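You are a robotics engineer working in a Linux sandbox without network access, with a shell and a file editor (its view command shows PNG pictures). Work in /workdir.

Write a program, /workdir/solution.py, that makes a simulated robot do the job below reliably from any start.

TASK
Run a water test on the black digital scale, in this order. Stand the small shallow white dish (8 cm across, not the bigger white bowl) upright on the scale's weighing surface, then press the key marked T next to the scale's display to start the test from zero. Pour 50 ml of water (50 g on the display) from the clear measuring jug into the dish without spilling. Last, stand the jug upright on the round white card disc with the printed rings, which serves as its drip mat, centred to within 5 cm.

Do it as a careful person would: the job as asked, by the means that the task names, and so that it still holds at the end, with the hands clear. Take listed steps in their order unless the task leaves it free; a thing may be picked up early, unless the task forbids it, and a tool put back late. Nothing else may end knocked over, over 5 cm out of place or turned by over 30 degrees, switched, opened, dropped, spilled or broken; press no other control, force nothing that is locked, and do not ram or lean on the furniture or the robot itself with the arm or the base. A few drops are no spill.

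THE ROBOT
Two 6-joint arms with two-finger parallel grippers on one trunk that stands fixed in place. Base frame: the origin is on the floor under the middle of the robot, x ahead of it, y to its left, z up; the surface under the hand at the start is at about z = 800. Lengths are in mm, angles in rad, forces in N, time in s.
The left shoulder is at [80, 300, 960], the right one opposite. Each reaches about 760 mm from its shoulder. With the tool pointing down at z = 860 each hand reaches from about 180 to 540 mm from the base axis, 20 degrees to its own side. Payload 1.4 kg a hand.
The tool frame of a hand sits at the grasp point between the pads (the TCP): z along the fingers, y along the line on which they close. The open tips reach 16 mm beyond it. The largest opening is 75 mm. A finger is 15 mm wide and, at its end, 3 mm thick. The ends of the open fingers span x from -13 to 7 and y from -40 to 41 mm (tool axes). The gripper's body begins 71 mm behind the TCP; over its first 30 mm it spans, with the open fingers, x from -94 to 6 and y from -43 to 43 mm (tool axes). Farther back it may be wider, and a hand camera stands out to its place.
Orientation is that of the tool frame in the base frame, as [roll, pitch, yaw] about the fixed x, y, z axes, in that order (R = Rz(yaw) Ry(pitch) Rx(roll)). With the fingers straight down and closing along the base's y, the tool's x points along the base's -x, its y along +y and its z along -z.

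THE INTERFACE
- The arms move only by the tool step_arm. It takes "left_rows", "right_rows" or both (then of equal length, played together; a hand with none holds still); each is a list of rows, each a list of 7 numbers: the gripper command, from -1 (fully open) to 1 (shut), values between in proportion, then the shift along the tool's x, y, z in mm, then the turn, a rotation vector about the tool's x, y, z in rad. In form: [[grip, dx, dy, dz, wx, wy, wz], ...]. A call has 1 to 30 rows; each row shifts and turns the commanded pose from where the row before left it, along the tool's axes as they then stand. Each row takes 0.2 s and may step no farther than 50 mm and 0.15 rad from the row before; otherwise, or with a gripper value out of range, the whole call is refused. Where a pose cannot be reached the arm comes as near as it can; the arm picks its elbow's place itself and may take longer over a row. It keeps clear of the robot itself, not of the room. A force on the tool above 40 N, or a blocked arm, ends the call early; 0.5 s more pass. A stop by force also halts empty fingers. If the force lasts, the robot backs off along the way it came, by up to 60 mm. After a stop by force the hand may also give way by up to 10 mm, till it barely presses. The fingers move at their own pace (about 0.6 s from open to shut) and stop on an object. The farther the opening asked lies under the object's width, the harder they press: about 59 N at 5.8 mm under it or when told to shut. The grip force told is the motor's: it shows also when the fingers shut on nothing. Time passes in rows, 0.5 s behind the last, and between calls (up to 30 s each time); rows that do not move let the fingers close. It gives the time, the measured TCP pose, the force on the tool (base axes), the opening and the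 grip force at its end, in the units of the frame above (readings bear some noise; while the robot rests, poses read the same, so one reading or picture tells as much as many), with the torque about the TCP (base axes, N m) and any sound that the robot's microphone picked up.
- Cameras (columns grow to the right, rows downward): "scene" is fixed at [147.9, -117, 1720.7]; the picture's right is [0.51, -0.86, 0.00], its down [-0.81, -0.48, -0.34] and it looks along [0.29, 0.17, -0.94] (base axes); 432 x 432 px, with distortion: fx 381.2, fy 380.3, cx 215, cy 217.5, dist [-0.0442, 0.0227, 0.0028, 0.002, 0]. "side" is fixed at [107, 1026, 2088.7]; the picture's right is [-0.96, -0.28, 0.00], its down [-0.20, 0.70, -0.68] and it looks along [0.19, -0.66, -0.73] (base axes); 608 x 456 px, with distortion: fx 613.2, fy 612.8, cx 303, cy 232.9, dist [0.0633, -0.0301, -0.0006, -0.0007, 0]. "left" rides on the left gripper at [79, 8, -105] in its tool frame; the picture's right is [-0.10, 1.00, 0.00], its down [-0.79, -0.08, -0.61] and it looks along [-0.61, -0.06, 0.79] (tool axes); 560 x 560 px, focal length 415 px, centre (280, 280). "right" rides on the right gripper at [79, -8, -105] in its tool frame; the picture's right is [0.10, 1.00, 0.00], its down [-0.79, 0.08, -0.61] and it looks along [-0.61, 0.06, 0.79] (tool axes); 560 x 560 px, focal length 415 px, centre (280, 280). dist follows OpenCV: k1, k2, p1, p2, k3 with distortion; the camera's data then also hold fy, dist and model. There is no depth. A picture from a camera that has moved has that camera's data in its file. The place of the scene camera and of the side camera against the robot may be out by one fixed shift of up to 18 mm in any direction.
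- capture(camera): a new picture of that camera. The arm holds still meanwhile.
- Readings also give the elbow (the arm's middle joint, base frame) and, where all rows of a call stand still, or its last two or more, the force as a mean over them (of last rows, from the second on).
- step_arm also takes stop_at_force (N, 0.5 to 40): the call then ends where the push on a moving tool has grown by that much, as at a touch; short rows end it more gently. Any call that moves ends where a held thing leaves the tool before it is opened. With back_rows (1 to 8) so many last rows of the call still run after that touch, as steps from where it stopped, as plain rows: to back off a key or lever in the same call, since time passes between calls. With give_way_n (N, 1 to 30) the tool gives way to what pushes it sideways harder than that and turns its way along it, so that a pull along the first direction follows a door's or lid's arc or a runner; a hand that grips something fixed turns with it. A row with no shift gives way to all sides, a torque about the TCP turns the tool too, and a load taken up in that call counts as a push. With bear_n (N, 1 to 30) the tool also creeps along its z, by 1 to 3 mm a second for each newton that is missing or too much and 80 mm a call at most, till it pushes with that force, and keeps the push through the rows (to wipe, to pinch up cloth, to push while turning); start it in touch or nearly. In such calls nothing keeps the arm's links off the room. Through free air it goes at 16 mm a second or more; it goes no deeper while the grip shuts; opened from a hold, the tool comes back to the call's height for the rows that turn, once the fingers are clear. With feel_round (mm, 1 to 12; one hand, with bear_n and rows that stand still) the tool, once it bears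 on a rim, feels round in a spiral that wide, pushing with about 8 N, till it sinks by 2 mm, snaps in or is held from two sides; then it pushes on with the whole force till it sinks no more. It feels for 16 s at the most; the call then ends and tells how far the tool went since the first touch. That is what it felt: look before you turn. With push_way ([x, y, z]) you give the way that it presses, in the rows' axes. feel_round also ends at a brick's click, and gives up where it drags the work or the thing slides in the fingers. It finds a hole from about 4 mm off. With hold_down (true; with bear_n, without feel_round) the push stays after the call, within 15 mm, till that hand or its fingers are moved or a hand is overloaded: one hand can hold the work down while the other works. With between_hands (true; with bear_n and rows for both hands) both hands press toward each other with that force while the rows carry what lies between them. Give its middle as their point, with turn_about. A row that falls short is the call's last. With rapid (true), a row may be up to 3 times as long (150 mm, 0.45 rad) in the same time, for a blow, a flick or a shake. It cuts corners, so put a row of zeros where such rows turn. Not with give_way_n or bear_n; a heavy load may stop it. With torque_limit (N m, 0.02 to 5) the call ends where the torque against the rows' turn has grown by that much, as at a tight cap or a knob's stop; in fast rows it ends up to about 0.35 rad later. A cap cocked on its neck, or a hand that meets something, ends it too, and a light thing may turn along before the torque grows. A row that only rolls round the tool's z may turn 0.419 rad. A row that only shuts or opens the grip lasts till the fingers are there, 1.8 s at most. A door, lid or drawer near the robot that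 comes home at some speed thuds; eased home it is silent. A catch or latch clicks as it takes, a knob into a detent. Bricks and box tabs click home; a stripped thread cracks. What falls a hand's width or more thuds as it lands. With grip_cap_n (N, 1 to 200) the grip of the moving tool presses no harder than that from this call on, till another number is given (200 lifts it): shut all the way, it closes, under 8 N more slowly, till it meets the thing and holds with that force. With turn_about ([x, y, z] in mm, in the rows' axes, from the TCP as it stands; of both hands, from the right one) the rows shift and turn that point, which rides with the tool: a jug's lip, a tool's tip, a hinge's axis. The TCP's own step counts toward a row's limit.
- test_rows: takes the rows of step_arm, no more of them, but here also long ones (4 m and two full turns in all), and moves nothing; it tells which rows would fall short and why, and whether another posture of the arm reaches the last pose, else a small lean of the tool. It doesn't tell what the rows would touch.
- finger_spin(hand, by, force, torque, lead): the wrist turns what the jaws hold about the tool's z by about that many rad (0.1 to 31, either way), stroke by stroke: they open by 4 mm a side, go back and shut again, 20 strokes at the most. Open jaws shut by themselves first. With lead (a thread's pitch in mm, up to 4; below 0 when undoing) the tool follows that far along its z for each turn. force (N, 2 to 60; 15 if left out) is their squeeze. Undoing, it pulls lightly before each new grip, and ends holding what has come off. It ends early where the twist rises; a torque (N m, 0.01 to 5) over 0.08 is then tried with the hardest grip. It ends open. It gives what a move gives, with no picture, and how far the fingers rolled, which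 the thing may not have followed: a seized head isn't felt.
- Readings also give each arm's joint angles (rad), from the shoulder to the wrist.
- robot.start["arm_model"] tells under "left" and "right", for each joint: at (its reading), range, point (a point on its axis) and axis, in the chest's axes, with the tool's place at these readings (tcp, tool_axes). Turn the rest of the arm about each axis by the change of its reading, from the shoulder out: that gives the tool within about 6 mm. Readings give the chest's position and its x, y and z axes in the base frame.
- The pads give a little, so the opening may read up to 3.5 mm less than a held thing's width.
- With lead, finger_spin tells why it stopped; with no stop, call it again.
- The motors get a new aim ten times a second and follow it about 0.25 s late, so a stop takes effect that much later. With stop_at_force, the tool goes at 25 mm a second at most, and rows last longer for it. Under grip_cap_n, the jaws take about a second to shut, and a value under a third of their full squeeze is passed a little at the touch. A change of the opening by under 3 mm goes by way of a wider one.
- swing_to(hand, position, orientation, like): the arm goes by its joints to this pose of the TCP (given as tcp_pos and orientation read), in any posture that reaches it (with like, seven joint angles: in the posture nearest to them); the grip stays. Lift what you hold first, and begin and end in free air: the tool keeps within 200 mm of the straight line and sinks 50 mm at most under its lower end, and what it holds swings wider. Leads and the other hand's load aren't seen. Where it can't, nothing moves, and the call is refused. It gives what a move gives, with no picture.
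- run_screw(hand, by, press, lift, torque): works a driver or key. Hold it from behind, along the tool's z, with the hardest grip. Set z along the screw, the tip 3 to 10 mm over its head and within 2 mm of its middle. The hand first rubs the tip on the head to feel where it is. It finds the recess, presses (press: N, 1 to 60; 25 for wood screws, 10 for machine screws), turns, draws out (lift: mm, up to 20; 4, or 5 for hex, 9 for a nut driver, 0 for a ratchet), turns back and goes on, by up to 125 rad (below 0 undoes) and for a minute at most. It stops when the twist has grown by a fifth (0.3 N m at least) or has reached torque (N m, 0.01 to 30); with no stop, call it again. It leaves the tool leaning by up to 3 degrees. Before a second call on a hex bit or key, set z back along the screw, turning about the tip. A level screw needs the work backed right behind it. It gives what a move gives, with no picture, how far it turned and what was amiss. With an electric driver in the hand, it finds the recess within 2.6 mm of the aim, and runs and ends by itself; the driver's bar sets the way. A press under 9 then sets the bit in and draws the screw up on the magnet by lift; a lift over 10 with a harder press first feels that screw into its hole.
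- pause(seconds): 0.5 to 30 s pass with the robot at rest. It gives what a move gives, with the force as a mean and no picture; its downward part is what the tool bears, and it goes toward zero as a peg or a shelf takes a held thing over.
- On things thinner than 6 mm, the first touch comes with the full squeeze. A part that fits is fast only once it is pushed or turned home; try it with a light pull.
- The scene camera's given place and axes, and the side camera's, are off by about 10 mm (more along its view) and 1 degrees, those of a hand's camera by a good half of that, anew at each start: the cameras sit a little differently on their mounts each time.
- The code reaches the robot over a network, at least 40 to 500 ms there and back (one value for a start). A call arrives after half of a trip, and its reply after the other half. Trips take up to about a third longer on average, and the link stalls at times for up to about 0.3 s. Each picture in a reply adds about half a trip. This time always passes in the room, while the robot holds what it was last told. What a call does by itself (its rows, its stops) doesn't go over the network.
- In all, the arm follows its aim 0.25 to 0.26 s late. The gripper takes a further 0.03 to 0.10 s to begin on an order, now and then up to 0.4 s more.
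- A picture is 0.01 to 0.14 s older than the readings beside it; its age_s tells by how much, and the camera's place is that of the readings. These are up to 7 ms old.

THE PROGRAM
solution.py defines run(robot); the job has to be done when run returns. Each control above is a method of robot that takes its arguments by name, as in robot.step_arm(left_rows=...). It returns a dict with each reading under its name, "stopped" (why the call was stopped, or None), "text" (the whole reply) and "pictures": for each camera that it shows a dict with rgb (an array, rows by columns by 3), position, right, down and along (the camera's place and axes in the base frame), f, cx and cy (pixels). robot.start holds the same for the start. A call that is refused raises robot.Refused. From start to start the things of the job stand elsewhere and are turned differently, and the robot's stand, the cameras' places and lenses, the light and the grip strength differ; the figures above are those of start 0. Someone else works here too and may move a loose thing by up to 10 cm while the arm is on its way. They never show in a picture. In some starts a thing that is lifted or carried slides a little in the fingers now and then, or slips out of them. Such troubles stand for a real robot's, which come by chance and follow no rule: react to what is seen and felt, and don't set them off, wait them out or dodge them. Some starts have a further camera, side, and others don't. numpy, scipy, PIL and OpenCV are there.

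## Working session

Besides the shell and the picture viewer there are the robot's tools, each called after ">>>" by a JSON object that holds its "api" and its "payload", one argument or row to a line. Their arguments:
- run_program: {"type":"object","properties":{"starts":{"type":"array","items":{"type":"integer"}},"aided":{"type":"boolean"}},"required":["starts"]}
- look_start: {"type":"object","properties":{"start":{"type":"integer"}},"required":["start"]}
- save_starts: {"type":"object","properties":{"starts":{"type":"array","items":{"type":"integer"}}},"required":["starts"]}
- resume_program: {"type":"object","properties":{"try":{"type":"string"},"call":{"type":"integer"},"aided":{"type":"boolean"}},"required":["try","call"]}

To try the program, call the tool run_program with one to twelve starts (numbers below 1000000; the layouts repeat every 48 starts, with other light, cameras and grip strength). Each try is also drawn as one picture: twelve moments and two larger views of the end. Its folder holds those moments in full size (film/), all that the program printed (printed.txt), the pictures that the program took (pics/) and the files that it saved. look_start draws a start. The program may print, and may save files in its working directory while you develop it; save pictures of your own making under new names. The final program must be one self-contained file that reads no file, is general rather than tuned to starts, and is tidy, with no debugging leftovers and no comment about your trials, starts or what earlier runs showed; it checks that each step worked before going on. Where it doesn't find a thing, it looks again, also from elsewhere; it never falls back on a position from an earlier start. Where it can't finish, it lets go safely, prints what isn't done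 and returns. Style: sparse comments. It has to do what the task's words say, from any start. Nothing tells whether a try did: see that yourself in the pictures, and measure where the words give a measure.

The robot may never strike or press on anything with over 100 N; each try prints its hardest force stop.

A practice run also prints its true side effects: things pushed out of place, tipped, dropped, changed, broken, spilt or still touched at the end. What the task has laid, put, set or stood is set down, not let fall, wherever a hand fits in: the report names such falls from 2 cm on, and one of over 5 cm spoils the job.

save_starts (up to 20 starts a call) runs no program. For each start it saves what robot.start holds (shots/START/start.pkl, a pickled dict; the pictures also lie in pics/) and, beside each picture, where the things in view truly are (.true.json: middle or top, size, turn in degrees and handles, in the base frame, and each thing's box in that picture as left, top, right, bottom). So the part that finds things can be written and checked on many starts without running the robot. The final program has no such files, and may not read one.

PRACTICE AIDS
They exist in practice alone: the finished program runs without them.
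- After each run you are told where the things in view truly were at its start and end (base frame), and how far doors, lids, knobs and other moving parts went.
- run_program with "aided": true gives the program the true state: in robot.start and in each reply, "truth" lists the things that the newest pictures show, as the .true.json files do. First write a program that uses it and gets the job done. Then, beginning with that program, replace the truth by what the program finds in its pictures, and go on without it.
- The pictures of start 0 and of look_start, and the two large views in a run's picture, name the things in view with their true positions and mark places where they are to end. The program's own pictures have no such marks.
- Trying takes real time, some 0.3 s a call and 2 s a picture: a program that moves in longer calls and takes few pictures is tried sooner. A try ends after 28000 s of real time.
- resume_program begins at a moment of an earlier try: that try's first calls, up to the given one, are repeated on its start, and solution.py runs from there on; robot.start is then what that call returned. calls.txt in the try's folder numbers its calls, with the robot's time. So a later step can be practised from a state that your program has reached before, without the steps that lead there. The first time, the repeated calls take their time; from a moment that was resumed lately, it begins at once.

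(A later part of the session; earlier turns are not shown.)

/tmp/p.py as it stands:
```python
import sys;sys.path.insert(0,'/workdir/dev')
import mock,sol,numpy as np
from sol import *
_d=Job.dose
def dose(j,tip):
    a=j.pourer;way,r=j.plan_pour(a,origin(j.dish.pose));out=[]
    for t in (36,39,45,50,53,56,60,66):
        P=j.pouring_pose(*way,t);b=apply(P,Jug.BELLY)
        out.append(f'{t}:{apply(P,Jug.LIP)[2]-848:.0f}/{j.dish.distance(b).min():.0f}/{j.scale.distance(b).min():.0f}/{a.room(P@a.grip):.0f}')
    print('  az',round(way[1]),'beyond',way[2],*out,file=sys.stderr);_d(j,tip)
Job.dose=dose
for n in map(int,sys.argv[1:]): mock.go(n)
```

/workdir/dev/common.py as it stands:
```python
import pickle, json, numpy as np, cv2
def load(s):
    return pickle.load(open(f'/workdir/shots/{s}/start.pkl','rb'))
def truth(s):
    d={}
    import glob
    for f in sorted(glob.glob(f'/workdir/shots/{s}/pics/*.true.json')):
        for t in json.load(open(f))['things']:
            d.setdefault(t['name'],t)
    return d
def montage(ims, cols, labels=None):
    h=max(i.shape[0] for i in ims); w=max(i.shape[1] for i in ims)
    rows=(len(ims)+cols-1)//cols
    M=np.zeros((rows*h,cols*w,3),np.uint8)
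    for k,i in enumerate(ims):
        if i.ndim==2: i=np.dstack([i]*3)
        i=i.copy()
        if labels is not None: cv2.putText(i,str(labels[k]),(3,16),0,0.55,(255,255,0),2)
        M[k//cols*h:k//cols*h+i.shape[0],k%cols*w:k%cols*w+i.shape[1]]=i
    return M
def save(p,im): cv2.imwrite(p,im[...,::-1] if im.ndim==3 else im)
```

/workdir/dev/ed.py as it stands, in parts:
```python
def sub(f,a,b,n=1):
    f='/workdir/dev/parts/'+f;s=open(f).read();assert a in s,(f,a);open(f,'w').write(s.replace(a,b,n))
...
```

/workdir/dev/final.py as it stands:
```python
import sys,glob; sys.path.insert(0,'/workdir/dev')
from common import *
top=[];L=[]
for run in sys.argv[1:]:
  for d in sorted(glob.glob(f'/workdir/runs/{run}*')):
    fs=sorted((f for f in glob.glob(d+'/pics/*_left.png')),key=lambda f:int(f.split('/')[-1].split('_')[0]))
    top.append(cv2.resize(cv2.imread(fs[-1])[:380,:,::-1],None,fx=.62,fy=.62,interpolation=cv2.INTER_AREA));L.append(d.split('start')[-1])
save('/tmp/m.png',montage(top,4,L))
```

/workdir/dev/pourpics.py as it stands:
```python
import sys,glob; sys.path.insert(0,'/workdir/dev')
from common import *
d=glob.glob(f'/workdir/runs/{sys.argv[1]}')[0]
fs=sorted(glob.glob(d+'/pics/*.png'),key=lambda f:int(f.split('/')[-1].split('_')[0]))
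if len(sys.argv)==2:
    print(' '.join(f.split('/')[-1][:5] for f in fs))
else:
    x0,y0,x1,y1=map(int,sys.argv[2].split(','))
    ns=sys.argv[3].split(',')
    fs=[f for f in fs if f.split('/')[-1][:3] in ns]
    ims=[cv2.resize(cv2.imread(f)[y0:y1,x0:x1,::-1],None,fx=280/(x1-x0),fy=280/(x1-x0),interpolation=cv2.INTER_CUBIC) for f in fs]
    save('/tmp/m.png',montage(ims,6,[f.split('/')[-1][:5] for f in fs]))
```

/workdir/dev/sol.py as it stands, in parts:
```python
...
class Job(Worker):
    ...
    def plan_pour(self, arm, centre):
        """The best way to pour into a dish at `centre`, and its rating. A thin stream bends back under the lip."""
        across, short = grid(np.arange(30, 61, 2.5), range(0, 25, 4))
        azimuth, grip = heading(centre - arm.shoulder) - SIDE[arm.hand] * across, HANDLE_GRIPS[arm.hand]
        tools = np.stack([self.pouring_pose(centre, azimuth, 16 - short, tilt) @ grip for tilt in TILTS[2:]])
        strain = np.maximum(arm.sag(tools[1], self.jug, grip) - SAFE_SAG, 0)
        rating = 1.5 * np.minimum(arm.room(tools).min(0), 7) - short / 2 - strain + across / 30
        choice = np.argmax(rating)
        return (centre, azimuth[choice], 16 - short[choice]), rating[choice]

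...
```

View /tmp/m.png

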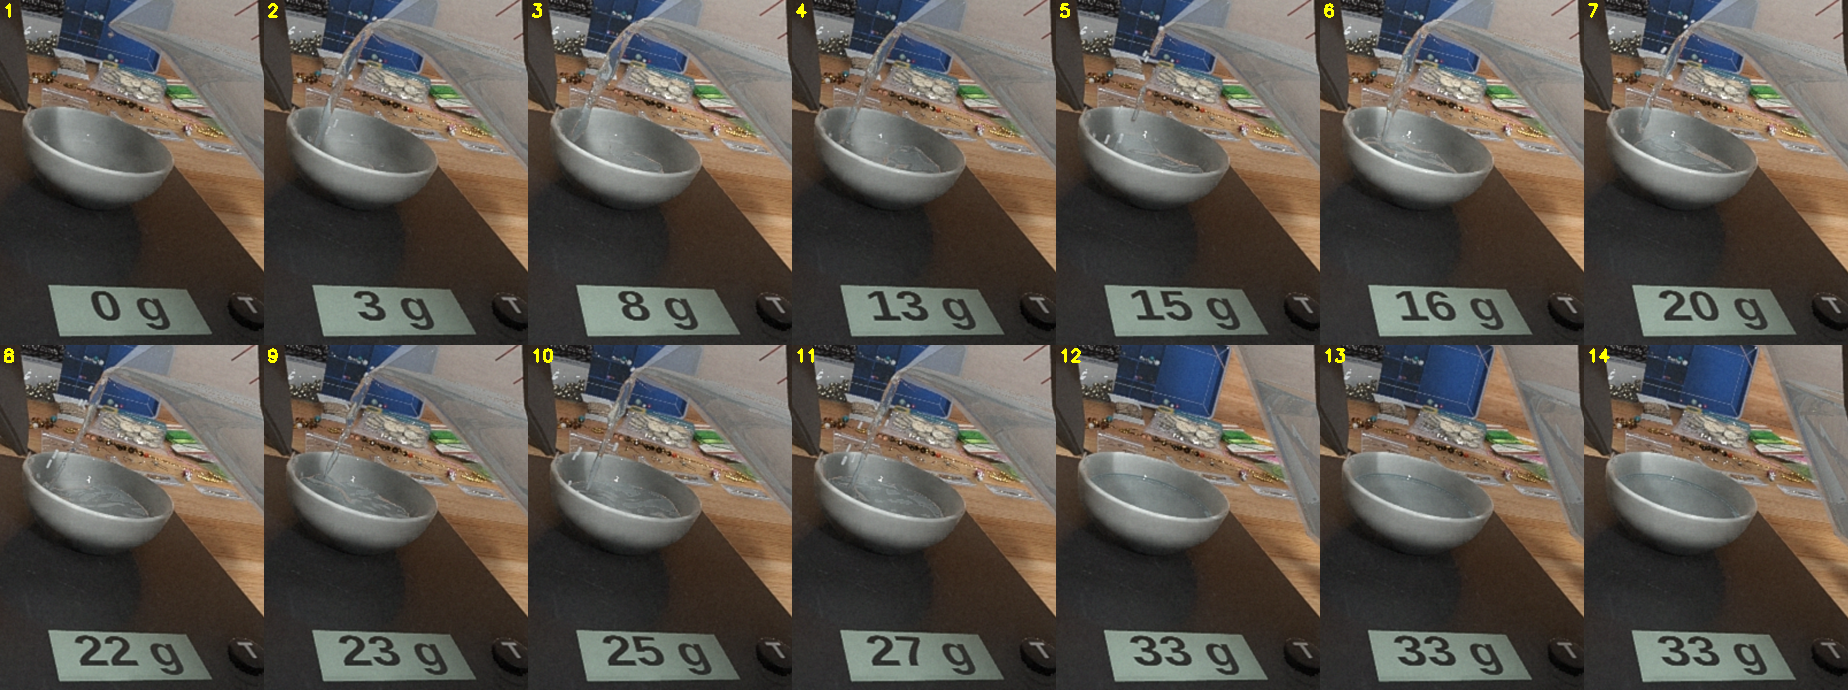

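```bash
cd /workdir/dev && python3 - <<'E'
from ed import *
sub('g_job.py','range(0, 25, 4))','range(0, 21, 4))')
sub('g_job.py','16 - short, tilt','14 - short, tilt')
sub('g_job.py','16 - short[choice]','14 - short[choice]')
E
sh build.sh; python3 /tmp/p.py 1 13 39 2>&1 | cut -c1-200; cd ..; cp dev/sol.py solution.py; awk 'length>120' solution.py | wc -l
```

```text
  az 68 beyond 14.0 36:76/22/11/21 39:69/19/11/20 45:57/18/15/17 50:47/17/18/16 53:40/15/19/15 56:34/14/20/13 60:30/15/25/9 66:24/16/31/3
  az -53 beyond 14.0 36:89/30/14/21 39:83/28/14/19 45:71/29/14/17 50:60/28/14/16 53:52/25/13/15 56:43/21/12/14 60:32/16/12/13 66:24/16/20/8
  az -51 beyond 14.0 36:89/30/14/24 39:83/28/14/22 45:71/29/14/20 50:60/28/14/19 53:53/26/14/17 56:45/23/12/14 60:34/18/12/11 66:24/16/19/5
1 done r sh 1 t 356 cpu 7 dish [-18. -12.] off 4 room:2rel aim:2rel table:4gra trunk:46tra arms:176tra clutter:68car things:5car lag:-44car heldclut:32car v:-16car z:-30car jug:12dos
13 done l sh 2 t 456 cpu 9 dish [-1.  0.] off 4 room:2rel aim:2rel table:4gra trunk:6pre arms:183gra clutter:51pre things:3car lag:-43car heldclut:14car v:-23car z:-42car jug:12car
39 done l sh 3 t 501 cpu 9 dish [-19.   1.] off 13 room:1rel aim:1rel table:4gra trunk:39pre arms:173gra clutter:48pre things:2car lag:-47car heldclut:26car v:-25car z:-42car jug:11car
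0
```

>>> {"api": "run_program", "payload": {
  "starts": [7214,7264,7313,7362]
}}

```text
start 7214: the program ran to its end; ended at 423 s after 245 calls; force stops 0; side effects: none; picture: runs/075_start7214/film.png
truly, at the start (base frame, mm): dip dish middle [437.0, 245.0, 815.0], turned -122.0 degrees; kitchen scale pan top [658.0, 40.0, 818.0], turned -90.0 degrees; kitchen scale tare button middle [554.0, -15.0, 819.0], slid to -0.0 (shut 0.0, open 2.0); measuring jug middle [483.0, -187.0, 872.0], turned 102.0 degrees; braiding disc middle [675.0, -121.0, 801.0], turned 14.0 degrees; spray bottle middle [405.0, 525.0, 935.0], turned -180.0 degrees; gift box lid middle [645.0, 255.0, 824.0], turned -86.0 degrees; gift box middle [645.0, 255.0, 815.0], turned -86.0 degrees; sponge middle [515.0, 525.0, 816.0]; spray bottle trigger middle [442.0, 525.0, 1025.0], turned to -0.0 degrees (shut 0.0, open 20.0); silver bangle middle [645.0, 430.0, 804.0], turned -90.0 degrees; resin pendant middle [713.0, 373.0, 803.0], turned -30.0 degrees; copper wire reel middle [740.0, 285.0, 810.0], turned -90.0 degrees; silver ring middle [715.0, 430.0, 803.0], turned -90.0 degrees; kitchen scale middle [640.0, 40.0, 809.0], turned -90.0 degrees
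truly, at the end (base frame, mm): dip dish middle [653.0, 38.0, 833.0], turned -153.0 degrees; kitchen scale pan top [658.0, 40.0, 818.0], turned -90.0 degrees; kitchen scale tare button middle [554.0, -15.0, 819.0], slid to -0.0 (shut 0.0, open 2.0); measuring jug middle [669.0, -129.0, 874.0], turned -113.0 degrees; braiding disc middle [675.0, -121.0, 801.0], turned 14.0 degrees; spray bottle trigger middle [442.0, 525.0, 1025.0], turned to -0.0 degrees (shut 0.0, open 20.0); spray bottle middle [405.0, 525.0, 935.0], turned -180.0 degrees
truly, parts that move: kitchen scale tare button slides from 0 (shut) to 2 (open) mm: -0 at the start, -0 to 1.2 on the way, -0 at the end; spray bottle trigger turns from 0 (shut) to 20 (open) degrees: -0 at the start, -0 to -0 on the way, -0 at the end; tweezer leg turns from 0 (shut) to 8 (open) degrees: -0 at the start, -0 to -0 on the way, -0 at the end; head pin bag zip turns from 0 (shut) to 80 (open) degrees: -0 at the start, -0 to -0 on the way, -0 at the end; amber bracelet first link turns from 0 (shut) to 100 (open) degrees: -0 at the start, -0 to -0 on the way, -0 at the end; amber bracelet second link turns from 0 (shut) to 100 (open) degrees: -0 at the start, -0 to -0 on the way, -0 at the end; eye pin bag zip turns from 0 (shut) to 80 (open) degrees: -0 at the start, -0 to -0 on the way, -0 at the end; dark bracelet last link turns from 0 (shut) to 100 (open) degrees: -0 at the start, -0 to -0 on the way, -0 at the end
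the display shows 49 g
done

start 7264: the program ran to its end; ended at 483 s after 280 calls; force stops 0; side effects: none; picture: runs/075_start7264/film.png
truly, at the start (base frame, mm): dip dish middle [521.0, 403.0, 815.0], turned -84.0 degrees; kitchen scale pan top [658.0, 140.0, 818.0], turned -90.0 degrees; kitchen scale tare button middle [554.0, 85.0, 819.0], slid to -0.0 (shut 0.0, open 2.0); measuring jug middle [500.0, -166.0, 872.0], turned -89.0 degrees; braiding disc middle [661.0, -62.0, 801.0], turned 80.0 degrees; spray bottle middle [405.0, 625.0, 935.0], turned -180.0 degrees; chasing hammer middle [373.0, -697.0, 812.0], turned 88.0 degrees; steel bench block middle [645.0, -470.0, 810.0], turned -85.0 degrees; order card middle [485.0, -635.0, 800.0], turned -87.0 degrees; rubber stamp middle [640.0, -580.0, 839.0], turned -10.0 degrees; silver bangle middle [645.0, 530.0, 804.0], turned -90.0 degrees
truly, at the end (base frame, mm): dip dish middle [653.0, 139.0, 833.0], turned -126.0 degrees; kitchen scale pan top [658.0, 140.0, 818.0], turned -90.0 degrees; kitchen scale tare button middle [554.0, 85.0, 819.0], slid to -0.0 (shut 0.0, open 2.0); measuring jug middle [666.0, -75.0, 874.0], turned -59.0 degrees; braiding disc middle [661.0, -62.0, 801.0], turned 80.0 degrees; spray bottle middle [405.0, 625.0, 935.0], turned -180.0 degrees
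truly, parts that move: kitchen scale tare button slides from 0 (shut) to 2 (open) mm: -0 at the start, -0 to 1 on the way, -0 at the end; tweezer leg turns from 0 (shut) to 8 (open) degrees: -0 at the start, -0 to -0 on the way, -0 at the end; head pin bag zip turns from 0 (shut) to 80 (open) degrees: -0 at the start, -0 to -0 on the way, -0 at the end; amber bracelet first link turns from 0 (shut) to 100 (open) degrees: -0 at the start, -0 to -0 on the way, -0 at the end; amber bracelet second link turns from 0 (shut) to 100 (open) degrees: -0 at the start, -0 to -0 on the way, -0 at the end; spray bottle trigger turns from 0 (shut) to 20 (open) degrees: -0 at the start, -0 to -0 on the way, -0 at the end; eye pin bag zip turns from 0 (shut) to 80 (open) degrees: -0 at the start, -0 to -0 on the way, -0 at the end; dark bracelet last link turns from 0 (shut) to 100 (open) degrees: -0 at the start, -0 to -0 on the way, -0 at the end
the display shows 49 g
done

start 7313: the program ran to its end; ended at 379 s after 212 calls; force stops 0; side effects: none; picture: runs/075_start7313/film.png
truly, at the start (base frame, mm): dip dish middle [448.0, 141.0, 815.0], turned 62.0 degrees; kitchen scale pan top [658.0, -60.0, 818.0], turned -90.0 degrees; kitchen scale tare button middle [554.0, -115.0, 819.0], slid to -0.0 (shut 0.0, open 2.0); measuring jug middle [500.0, -258.0, 872.0], turned 6.0 degrees; braiding disc middle [631.0, -233.0, 801.0], turned -79.0 degrees; spray bottle middle [405.0, 425.0, 935.0], turned -180.0 degrees; sponge middle [515.0, 425.0, 816.0]; silver bangle middle [645.0, 330.0, 804.0], turned -90.0 degrees; gift box lid middle [645.0, 155.0, 824.0], turned -86.0 degrees; gift box middle [645.0, 155.0, 815.0], turned -86.0 degrees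; resin pendant middle [713.0, 273.0, 803.0], turned -30.0 degrees; silver ring middle [715.0, 330.0, 803.0], turned -90.0 degrees; copper wire reel middle [740.0, 185.0, 810.0], turned -90.0 degrees; polishing cloth middle [729.0, 532.0, 810.0], its own corners [[635.0, 578.0, 811.0], [678.0, 447.0, 803.0], [783.0, 418.0, 808.0], [818.0, 601.0, 804.0]], 62% lying open; kitchen scale middle [640.0, -60.0, 809.0], turned -90.0 degrees
truly, at the end (base frame, mm): dip dish middle [659.0, -56.0, 833.0], turned 40.0 degrees; kitchen scale pan top [658.0, -60.0, 818.0], turned -90.0 degrees; kitchen scale tare button middle [554.0, -115.0, 819.0], slid to -0.0 (shut 0.0, open 2.0); measuring jug middle [624.0, -245.0, 874.0], turned -123.0 degrees; braiding disc middle [631.0, -233.0, 801.0], turned -79.0 degrees; spray bottle middle [405.0, 425.0, 935.0], turned -180.0 degrees; sponge middle [515.0, 425.0, 816.0]
truly, parts that move: kitchen scale tare button slides from 0 (shut) to 2 (open) mm: -0 at the start, -0 to 1.6 on the way, -0 at the end; spray bottle trigger turns from 0 (shut) to 20 (open) degrees: -0 at the start, -0 to -0 on the way, -0 at the end; tweezer leg turns from 0 (shut) to 8 (open) degrees: -0 at the start, -0 to -0 on the way, -0 at the end; head pin bag zip turns from 0 (shut) to 80 (open) degrees: -0 at the start, -0 to -0 on the way, -0 at the end; amber bracelet first link turns from 0 (shut) to 100 (open) degrees: -0 at the start, -0 to -0 on the way, -0 at the end; earring hook turns from 0 (shut) to 80 (open) degrees: 0 at the start, 0 to 0 on the way, 0 at the end; eye pin bag zip turns from 0 (shut) to 80 (open) degrees: -0 at the start, -0 to -0 on the way, -0 at the end; dark bracelet last link turns from 0 (shut) to 100 (open) degrees: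 -0 at the start, -0 to -0 on the way, -0 at the end
the display shows 50 g
done

start 7362: the program ran to its end; ended at 348 s after 257 calls; force stops 0; side effects: none; picture: runs/075_start7362/film.png
truly, at the start (base frame, mm): dip dish middle [448.0, 159.0, 815.0], turned 115.0 degrees; kitchen scale pan top [708.0, -10.0, 818.0], turned -90.0 degrees; kitchen scale tare button middle [604.0, -65.0, 819.0], slid to -0.0 (shut 0.0, open 2.0); measuring jug middle [449.0, -234.0, 872.0], turned 77.0 degrees; braiding disc middle [617.0, -164.0, 801.0], turned -2.0 degrees; spray bottle middle [455.0, 475.0, 935.0], turned -180.0 degrees; sponge middle [565.0, 475.0, 816.0]; gift box lid middle [695.0, 205.0, 824.0], turned -86.0 degrees; silver bangle middle [695.0, 380.0, 804.0], turned -90.0 degrees; gift box middle [695.0, 205.0, 815.0], turned -86.0 degrees; resin pendant middle [763.0, 323.0, 803.0], turned -30.0 degrees; silver ring middle [765.0, 380.0, 803.0], turned -90.0 degrees; copper wire reel middle [790.0, 235.0, 810.0], turned -90.0 degrees; kitchen scale middle [690.0, -10.0, 809.0], turned -90.0 degrees; steel bench block middle [695.0, -620.0, 810.0], turned -85.0 degrees
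truly, at the end (base frame, mm): dip dish middle [702.0, -4.0, 833.0], turned 91.0 degrees; kitchen scale pan top [708.0, -10.0, 818.0], turned -90.0 degrees; kitchen scale tare button middle [604.0, -65.0, 819.0], slid to -0.0 (shut 0.0, open 2.0); measuring jug middle [608.0, -170.0, 874.0], turned -115.0 degrees; braiding disc middle [617.0, -164.0, 801.0], turned -2.0 degrees; spray bottle middle [455.0, 475.0, 935.0], turned -180.0 degrees
truly, parts that move: kitchen scale tare button slides from 0 (shut) to 2 (open) mm: -0 at the start, -0 to -0 on the way, -0 at the end; spray bottle trigger turns from 0 (shut) to 20 (open) degrees: -0 at the start, -0 to -0 on the way, -0 at the end; tweezer leg turns from 0 (shut) to 8 (open) degrees: -0 at the start, -0 to -0 on the way, -0 at the end; amber bracelet second link turns from 0 (shut) to 100 (open) degrees: -0 at the start, -0 to -0 on the way, -0 at the end; head pin bag zip turns from 0 (shut) to 80 (open) degrees: -0 at the start, -0 to -0 on the way, -0 at the end; eye pin bag zip turns from 0 (shut) to 80 (open) degrees: -0 at the start, -0 to -0 on the way, -0 at the end; dark bracelet last link turns from 0 (shut) to 100 (open) degrees: -0 at the start, -0 to -0 on the way, -0 at the end; green bag zip turns from 0 (shut) to 80 (open) degrees: -0 at the start, -0 to -0 on the way, -0 at the end
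the dish is not where it was
the display shows 50 g
done
```

>>> {"api": "run_program", "payload": {
  "starts": [7411,7460,7509,7560]
}}

```text
start 7411: the program ran to its end; ended at 331 s after 232 calls; force stops 0; side effects: none; picture: runs/076_start7411/film.png
truly, at the start (base frame, mm): dip dish middle [487.0, 257.0, 815.0], turned 84.0 degrees; kitchen scale pan top [608.0, 40.0, 818.0], turned -90.0 degrees; kitchen scale tare button middle [504.0, -15.0, 819.0], slid to -0.0 (shut 0.0, open 2.0); measuring jug middle [348.0, -255.0, 872.0], turned 168.0 degrees; braiding disc middle [632.0, -150.0, 801.0], turned -77.0 degrees; gift box lid middle [595.0, 255.0, 824.0], turned -86.0 degrees; gift box middle [595.0, 255.0, 815.0], turned -86.0 degrees; spray bottle middle [355.0, 525.0, 935.0], turned -180.0 degrees; sponge middle [465.0, 525.0, 816.0]; silver bangle middle [595.0, 430.0, 804.0], turned -90.0 degrees; spray bottle trigger middle [392.0, 525.0, 1025.0], turned to -0.0 degrees (shut 0.0, open 20.0); eye pin middle [741.0, -198.0, 801.0], turned -88.0 degrees; eye pin middle [739.0, -194.0, 801.0], turned -90.0 degrees; eye pin middle [744.0, -209.0, 801.0], turned -90.0 degrees; eye pin middle [743.0, -204.0, 801.0], turned -87.0 degrees; bead bowl middle [745.0, -410.0, 826.0], turned -90.0 degrees
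truly, at the end (base frame, mm): dip dish middle [607.0, 38.0, 833.0], turned 48.0 degrees; kitchen scale pan top [608.0, 40.0, 818.0], turned -90.0 degrees; kitchen scale tare button middle [504.0, -15.0, 819.0], slid to -0.0 (shut 0.0, open 2.0); measuring jug middle [631.0, -160.0, 874.0], turned -105.0 degrees; braiding disc middle [632.0, -150.0, 801.0], turned -77.0 degrees; spray bottle trigger middle [392.0, 525.0, 1025.0], turned to -0.0 degrees (shut 0.0, open 20.0); spray bottle middle [355.0, 525.0, 935.0], turned -180.0 degrees; sponge middle [465.0, 525.0, 816.0]
truly, parts that move: kitchen scale tare button slides from 0 (shut) to 2 (open) mm: -0 at the start, -0 to 1.5 on the way, -0 at the end; spray bottle trigger turns from 0 (shut) to 20 (open) degrees: -0 at the start, -0 to -0 on the way, -0 at the end; tweezer leg turns from 0 (shut) to 8 (open) degrees: -0 at the start, -0 to -0 on the way, -0 at the end; dark bracelet last link turns from 0 (shut) to 100 (open) degrees: -0 at the start, -0 to -0 on the way, -0 at the end; eye pin bag zip turns from 0 (shut) to 80 (open) degrees: -0 at the start, -0 to -0 on the way, -0 at the end; earring hook turns from 0 (shut) to 80 (open) degrees: 0 at the start, 0 to 0 on the way, 0 at the end; amber bracelet second link turns from 0 (shut) to 100 (open) degrees: -0 at the start, -0 to -0 on the way, -0 at the end; head pin bag zip turns from 0 (shut) to 80 (open) degrees: -0 at the start, -0 to -0 on the way, -0 at the end
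the display shows 50 g
done

start 7460: the program ran to its end; ended at 464 s after 254 calls; force stops 0; side effects: none; picture: runs/076_start7460/film.png
truly, at the start (base frame, mm): dip dish middle [505.0, 267.0, 815.0], turned 140.0 degrees; kitchen scale pan top [658.0, 40.0, 818.0], turned -90.0 degrees; kitchen scale tare button middle [554.0, -15.0, 819.0], slid to -0.0 (shut 0.0, open 2.0); measuring jug middle [433.0, -334.0, 872.0], turned 80.0 degrees; braiding disc middle [662.0, -238.0, 801.0], turned 83.0 degrees; spray bottle middle [405.0, 525.0, 935.0], turned -180.0 degrees; gift box lid middle [645.0, 255.0, 824.0], turned -86.0 degrees; sponge middle [515.0, 525.0, 816.0]; gift box middle [645.0, 255.0, 815.0], turned -86.0 degrees; spray bottle trigger middle [442.0, 525.0, 1025.0], turned to -0.0 degrees (shut 0.0, open 20.0); silver bangle middle [645.0, 430.0, 804.0], turned -90.0 degrees; steel bench block middle [645.0, -570.0, 810.0], turned -85.0 degrees; bead bowl middle [795.0, -410.0, 826.0], turned -90.0 degrees; resin pendant middle [713.0, 373.0, 803.0], turned -30.0 degrees; eye pin bag middle [818.0, -208.0, 801.0], turned -90.0 degrees; crimp bead packet middle [795.0, -146.0, 802.0], turned -90.0 degrees
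truly, at the end (base frame, mm): dip dish middle [657.0, 42.0, 833.0], turned 103.0 degrees; kitchen scale pan top [658.0, 40.0, 818.0], turned -90.0 degrees; kitchen scale tare button middle [554.0, -15.0, 819.0], slid to -0.0 (shut 0.0, open 2.0); measuring jug middle [656.0, -243.0, 874.0], turned -114.0 degrees; braiding disc middle [662.0, -238.0, 801.0], turned 83.0 degrees; spray bottle trigger middle [442.0, 525.0, 1025.0], turned to -0.0 degrees (shut 0.0, open 20.0); spray bottle middle [405.0, 525.0, 935.0], turned -180.0 degrees
truly, parts that move: kitchen scale tare button slides from 0 (shut) to 2 (open) mm: -0 at the start, -0 to 1.4 on the way, -0 at the end; spray bottle trigger turns from 0 (shut) to 20 (open) degrees: -0 at the start, -0 to -0 on the way, -0 at the end; eye pin bag zip turns from 0 (shut) to 80 (open) degrees: -0 at the start, -0 to -0 on the way, -0 at the end; tweezer leg turns from 0 (shut) to 8 (open) degrees: -0 at the start, -0 to -0 on the way, -0 at the end; head pin bag zip turns from 0 (shut) to 80 (open) degrees: -0 at the start, -0 to -0 on the way, -0 at the end; amber bracelet first link turns from 0 (shut) to 100 (open) degrees: -0 at the start, -0 to -0 on the way, -0 at the end; amber bracelet second link turns from 0 (shut) to 100 (open) degrees: -0 at the start, -0 to -0 on the way, -0 at the end; green bag zip turns from 0 (shut) to 80 (open) degrees: -0 at the start, -0 to -0 on the way, -0 at the end
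the dish is not where it was
the display shows 51 g
done

start 7509: the program ran to its end; ended at 320 s after 242 calls; force stops 0; side effects: none; picture: runs/076_start7509/film.png
truly, at the start (base frame, mm): dip dish middle [388.0, 196.0, 815.0], turned -170.0 degrees; kitchen scale pan top [658.0, 40.0, 818.0], turned -90.0 degrees; kitchen scale tare button middle [554.0, -15.0, 819.0], slid to -0.0 (shut 0.0, open 2.0); measuring jug middle [501.0, -298.0, 872.0], turned -21.0 degrees; braiding disc middle [692.0, -218.0, 801.0], turned 158.0 degrees; spray bottle middle [405.0, 525.0, 935.0], turned -180.0 degrees; gift box lid middle [645.0, 255.0, 824.0], turned -86.0 degrees; sponge middle [515.0, 525.0, 816.0]; spray bottle trigger middle [442.0, 525.0, 1025.0], turned to -0.0 degrees (shut 0.0, open 20.0); gift box middle [645.0, 255.0, 815.0], turned -86.0 degrees; silver bangle middle [645.0, 430.0, 804.0], turned -90.0 degrees; resin pendant middle [713.0, 373.0, 803.0], turned -30.0 degrees; copper wire reel middle [740.0, 285.0, 810.0], turned -90.0 degrees; silver ring middle [715.0, 430.0, 803.0], turned -90.0 degrees; kitchen scale middle [640.0, 40.0, 809.0], turned -90.0 degrees; steel bench block middle [645.0, -570.0, 810.0], turned -85.0 degrees
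truly, at the end (base frame, mm): dip dish middle [657.0, 40.0, 833.0], turned -178.0 degrees; kitchen scale pan top [658.0, 40.0, 818.0], turned -90.0 degrees; kitchen scale tare button middle [554.0, -15.0, 819.0], slid to -0.0 (shut 0.0, open 2.0); measuring jug middle [685.0, -224.0, 874.0], turned -112.0 degrees; braiding disc middle [692.0, -218.0, 801.0], turned 158.0 degrees; spray bottle trigger middle [442.0, 525.0, 1025.0], turned to -0.0 degrees (shut 0.0, open 20.0); spray bottle middle [405.0, 525.0, 935.0], turned -180.0 degrees
truly, parts that move: kitchen scale tare button slides from 0 (shut) to 2 (open) mm: -0 at the start, -0 to 0.9 on the way, -0 at the end; spray bottle trigger turns from 0 (shut) to 20 (open) degrees: -0 at the start, -0 to -0 on the way, -0 at the end; tweezer leg turns from 0 (shut) to 8 (open) degrees: -0 at the start, -0 to -0 on the way, -0 at the end; head pin bag zip turns from 0 (shut) to 80 (open) degrees: -0 at the start, -0 to -0 on the way, -0 at the end; amber bracelet first link turns from 0 (shut) to 100 (open) degrees: -0 at the start, -0 to -0 on the way, -0 at the end; amber bracelet second link turns from 0 (shut) to 100 (open) degrees: -0 at the start, -0 to -0 on the way, -0 at the end; green bag zip turns from 0 (shut) to 80 (open) degrees: -0 at the start, -0 to -0 on the way, -0 at the end; dark bracelet last link turns from 0 (shut) to 100 (open) degrees: -0 at the start, -0 to -0 on the way, -0 at the end
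the display shows 49 g
done

start 7560: the program ran to its end; ended at 457 s after 262 calls; force stops 0; side effects: none; picture: runs/076_start7560/film.png
truly, at the start (base frame, mm): dip dish middle [479.0, 224.0, 815.0], turned -114.0 degrees; kitchen scale pan top [658.0, 40.0, 818.0], turned -90.0 degrees; kitchen scale tare button middle [554.0, -15.0, 819.0], slid to -0.0 (shut 0.0, open 2.0); measuring jug middle [374.0, -165.0, 872.0], turned 147.0 degrees; braiding disc middle [700.0, -144.0, 801.0], turned 48.0 degrees; spray bottle middle [405.0, 525.0, 935.0], turned -180.0 degrees; gift box lid middle [645.0, 255.0, 824.0], turned -86.0 degrees; sponge middle [515.0, 525.0, 816.0]; gift box middle [645.0, 255.0, 815.0], turned -86.0 degrees; silver bangle middle [645.0, 430.0, 804.0], turned -90.0 degrees; resin pendant middle [713.0, 373.0, 803.0], turned -30.0 degrees; copper wire reel middle [740.0, 285.0, 810.0], turned -90.0 degrees; silver ring middle [715.0, 430.0, 803.0], turned -90.0 degrees; kitchen scale middle [640.0, 40.0, 809.0], turned -90.0 degrees; steel bench block middle [645.0, -570.0, 810.0], turned -85.0 degrees; bead bowl middle [795.0, -410.0, 826.0], turned -90.0 degrees
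truly, at the end (base frame, mm): dip dish middle [655.0, 39.0, 833.0], turned -135.0 degrees; kitchen scale pan top [658.0, 40.0, 818.0], turned -90.0 degrees; kitchen scale tare button middle [554.0, -15.0, 819.0], slid to -0.0 (shut 0.0, open 2.0); measuring jug middle [695.0, -151.0, 874.0], turned -114.0 degrees; braiding disc middle [700.0, -144.0, 801.0], turned 48.0 degrees; spray bottle middle [405.0, 525.0, 935.0], turned -180.0 degrees
truly, parts that move: kitchen scale tare button slides from 0 (shut) to 2 (open) mm: -0 at the start, -0 to 0.9 on the way, -0 at the end; spray bottle trigger turns from 0 (shut) to 20 (open) degrees: -0 at the start, -0 to -0 on the way, -0 at the end; tweezer leg turns from 0 (shut) to 8 (open) degrees: -0 at the start, -0 to -0 on the way, -0 at the end; amber bracelet first link turns from 0 (shut) to 100 (open) degrees: -0 at the start, -0 to -0 on the way, -0 at the end; amber bracelet second link turns from 0 (shut) to 100 (open) degrees: -0 at the start, -0 to -0 on the way, -0 at the end; dark bracelet last link turns from 0 (shut) to 100 (open) degrees: -0 at the start, -0 to -0 on the way, -0 at the end; green bag zip turns from 0 (shut) to 80 (open) degrees: -0 at the start, -0 to -0 on the way, -0 at the end; head pin bag zip turns from 0 (shut) to 80 (open) degrees: -0 at the start, -0 to -0 on the way, -0 at the end
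the left arm was stopped: stopped in row 13 (left hand): the held thing left the tool; the commanded pose is now the measured one
the display shows 50 g
done
```

```bash
cd /workdir && python3 dev/final.py 075 076; cd dev; python3 seqs.py 075 076 2>&1 | tail -8; cd ..; sed -n '55,100p' runs/075_start7362/calls.txt | awk '{printf "%s:%s%s ",$1,$2,substr($4,1,1)}'; sed -n '70,72p' runs/075_start7362/calls.txt | cut -c1-300; python3 dev/pourpics.py 075_start7362 | cut -c1-260
```

```text
7214 |0 |7 10 13 |22 25 28 31 33 35 36 39 40 42 44 45 47 |49 49 49 dt 0.4 T 8.8
7264 |0 |2 5 8 10 |18 21 23 25 |34 36 37 39 41 42 43 44 45 46 47 47 48 |49 49 49 dt 0.4 T 11.8
7313 |None |None |None None |None |None |None |None |None |None |None |None |None |None |None |None None None |None None None |None None None None None None |None None None dt 1.5 T 40.9
7362 |0 |8 9 12 14 14 16 18 19 20 21 22 |28 29 30 31 32 33 34 34 35 36 36 37 38 39 39 40 40 41 42 42 43 43 44 44 45 45 46 46 46 47 47 48 |50 50 50 dt 0.2 T 8.3
7411 |0 |4 7 11 11 13 15 |20 21 21 22 23 23 |27 29 30 31 33 34 34 36 37 38 39 40 41 43 44 44 45 46 |50 50 50 dt 0.2 T 8.1
7460 |0 |12 15 17 |30 36 41 |51 51 51 dt 0.5 T 5.0
7509 |0 |2 3 6 8 8 10 None None |None 1 None 1 None 2 None None |None None 30 31 32 33 34 35 36 37 38 39 40 41 41 42 43 44 44 45 45 46 |49 49 49 dt 0.1 T 7.6
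7560 |0 |3 4 6 |15 20 24 28 31 34 37 40 43 44 46 |50 50 50 dt 0.4 T 7.9
55:111.9c 56:113.2s 57:113.3c 58:114.6s 59:114.6c 60:116.7s 61:119.0s 62:120.0s 63:120.0c 64:121.8s 65:122.8s 66:122.8c 67:127.2s 68:127.2c 69:128.5s 70:128.6c 71:129.8s 72:129.9c 73:131.2s 74:131.3c 75:132.6s 76:133.3s 77:134.1s 78:137.5s 79:144.4s 80:145.2s 81:146.1s 82:147.0s 83:147.1c 84:151.0s 85:152.7s 86:155.3s 87:156.8s 88:157.8s 89:157.8c 90:160.5s 91:161.5s 92:161.8c 93:164.0s 94:165.6s 95:166.4s 96:167.2s 97:168.1s 98:168.8s 99:169.6s 100:170.4s 70 128.6 s capture
71 129.8 s step_arm
72 129.9 s capture
000_s 000_l 000_r 000_s 009_l 013_l 016_l 020_l 023_l 027_l 030_l 035_r 039_r 042_r 046_r 049_r 053_r 056_r 059_s 064_l 067_l 069_l 071_l 076_l 079_l 082_l 084_l 086_l 088_l 099_l 106_l 110_l 125_l 126_l 127_l 129_l 133_r 137_r 142_l 143_l 145_l 147_l 149_l 15
```

View /tmp/m.png

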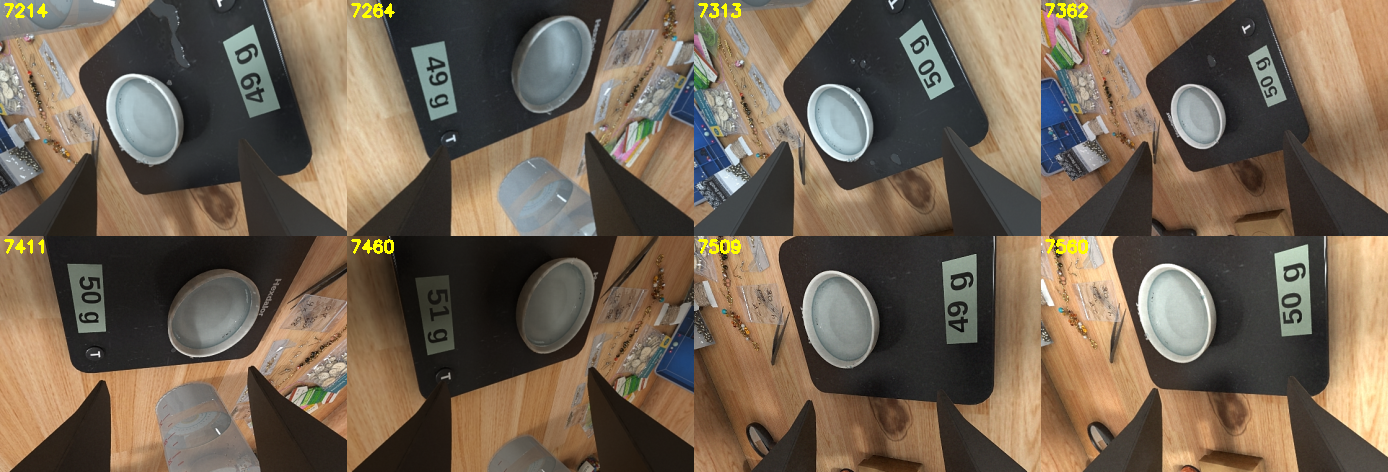

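```bash
cd /workdir && cmp solution.py dev/sol.py && cp dev/sol.py dev/good_076.py && wc -l solution.py && ls runs | tail -12 && python3 dev/pp.py 24 075_start7214; cat dev/pp.py
```

```text
1576 solution.py
073_start6490
073_start6539
073_start6588
074_start902
075_start7214
075_start7264
075_start7313
075_start7362
076_start7411
076_start7460
076_start7509
076_start7560
"dish close-ups during the pour of an unaided run"
import sys,glob,json; sys.path.insert(0,'/workdir/dev')
from common import *
import itertools
ims=[];L=[];N=int(sys.argv[1])
for run in sys.argv[2:]:
  for d in sorted(glob.glob(f'/workdir/runs/{run}*')):
    fs=sorted(glob.glob(d+'/pics/*.png'),key=lambda f:int(f.split('/')[-1].split('_')[0]))
    key=lambda f:(f.split('_')[-1],tuple(np.round(np.array(json.load(open(f[:-4]+'.json')).get('position',[0,0,0]))/30)))
    g=max((list(v) for k,v in itertools.groupby(fs,key)),key=len)
    I=np.array([cv2.imread(f)[...,::-1] for f in g])
    lum=cv2.GaussianBlur(np.float32(I[0].min(-1)),(0,0),12)-cv2.GaussianBlur(np.float32(I[0].max(-1)),(0,0),50)
    lum[330:]=-999
    y,x=np.unravel_index(np.argmax(lum),lum.shape);y=np.clip(y,100,460);x=np.clip(x,100,460)
    for i in np.linspace(len(g)*.2,len(g)-1,N).round().astype(int):
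        ims.append(cv2.resize(I[i,max(y-130,0):max(y-130,0)+260,max(x-150,0):max(x-150,0)+260],(230,230),interpolation=cv2.INTER_CUBIC));L.append(d.split('start')[-1]+':'+g[i].split('/')[-1][:3])
save('/tmp/m.png',montage(ims,8,L))
```

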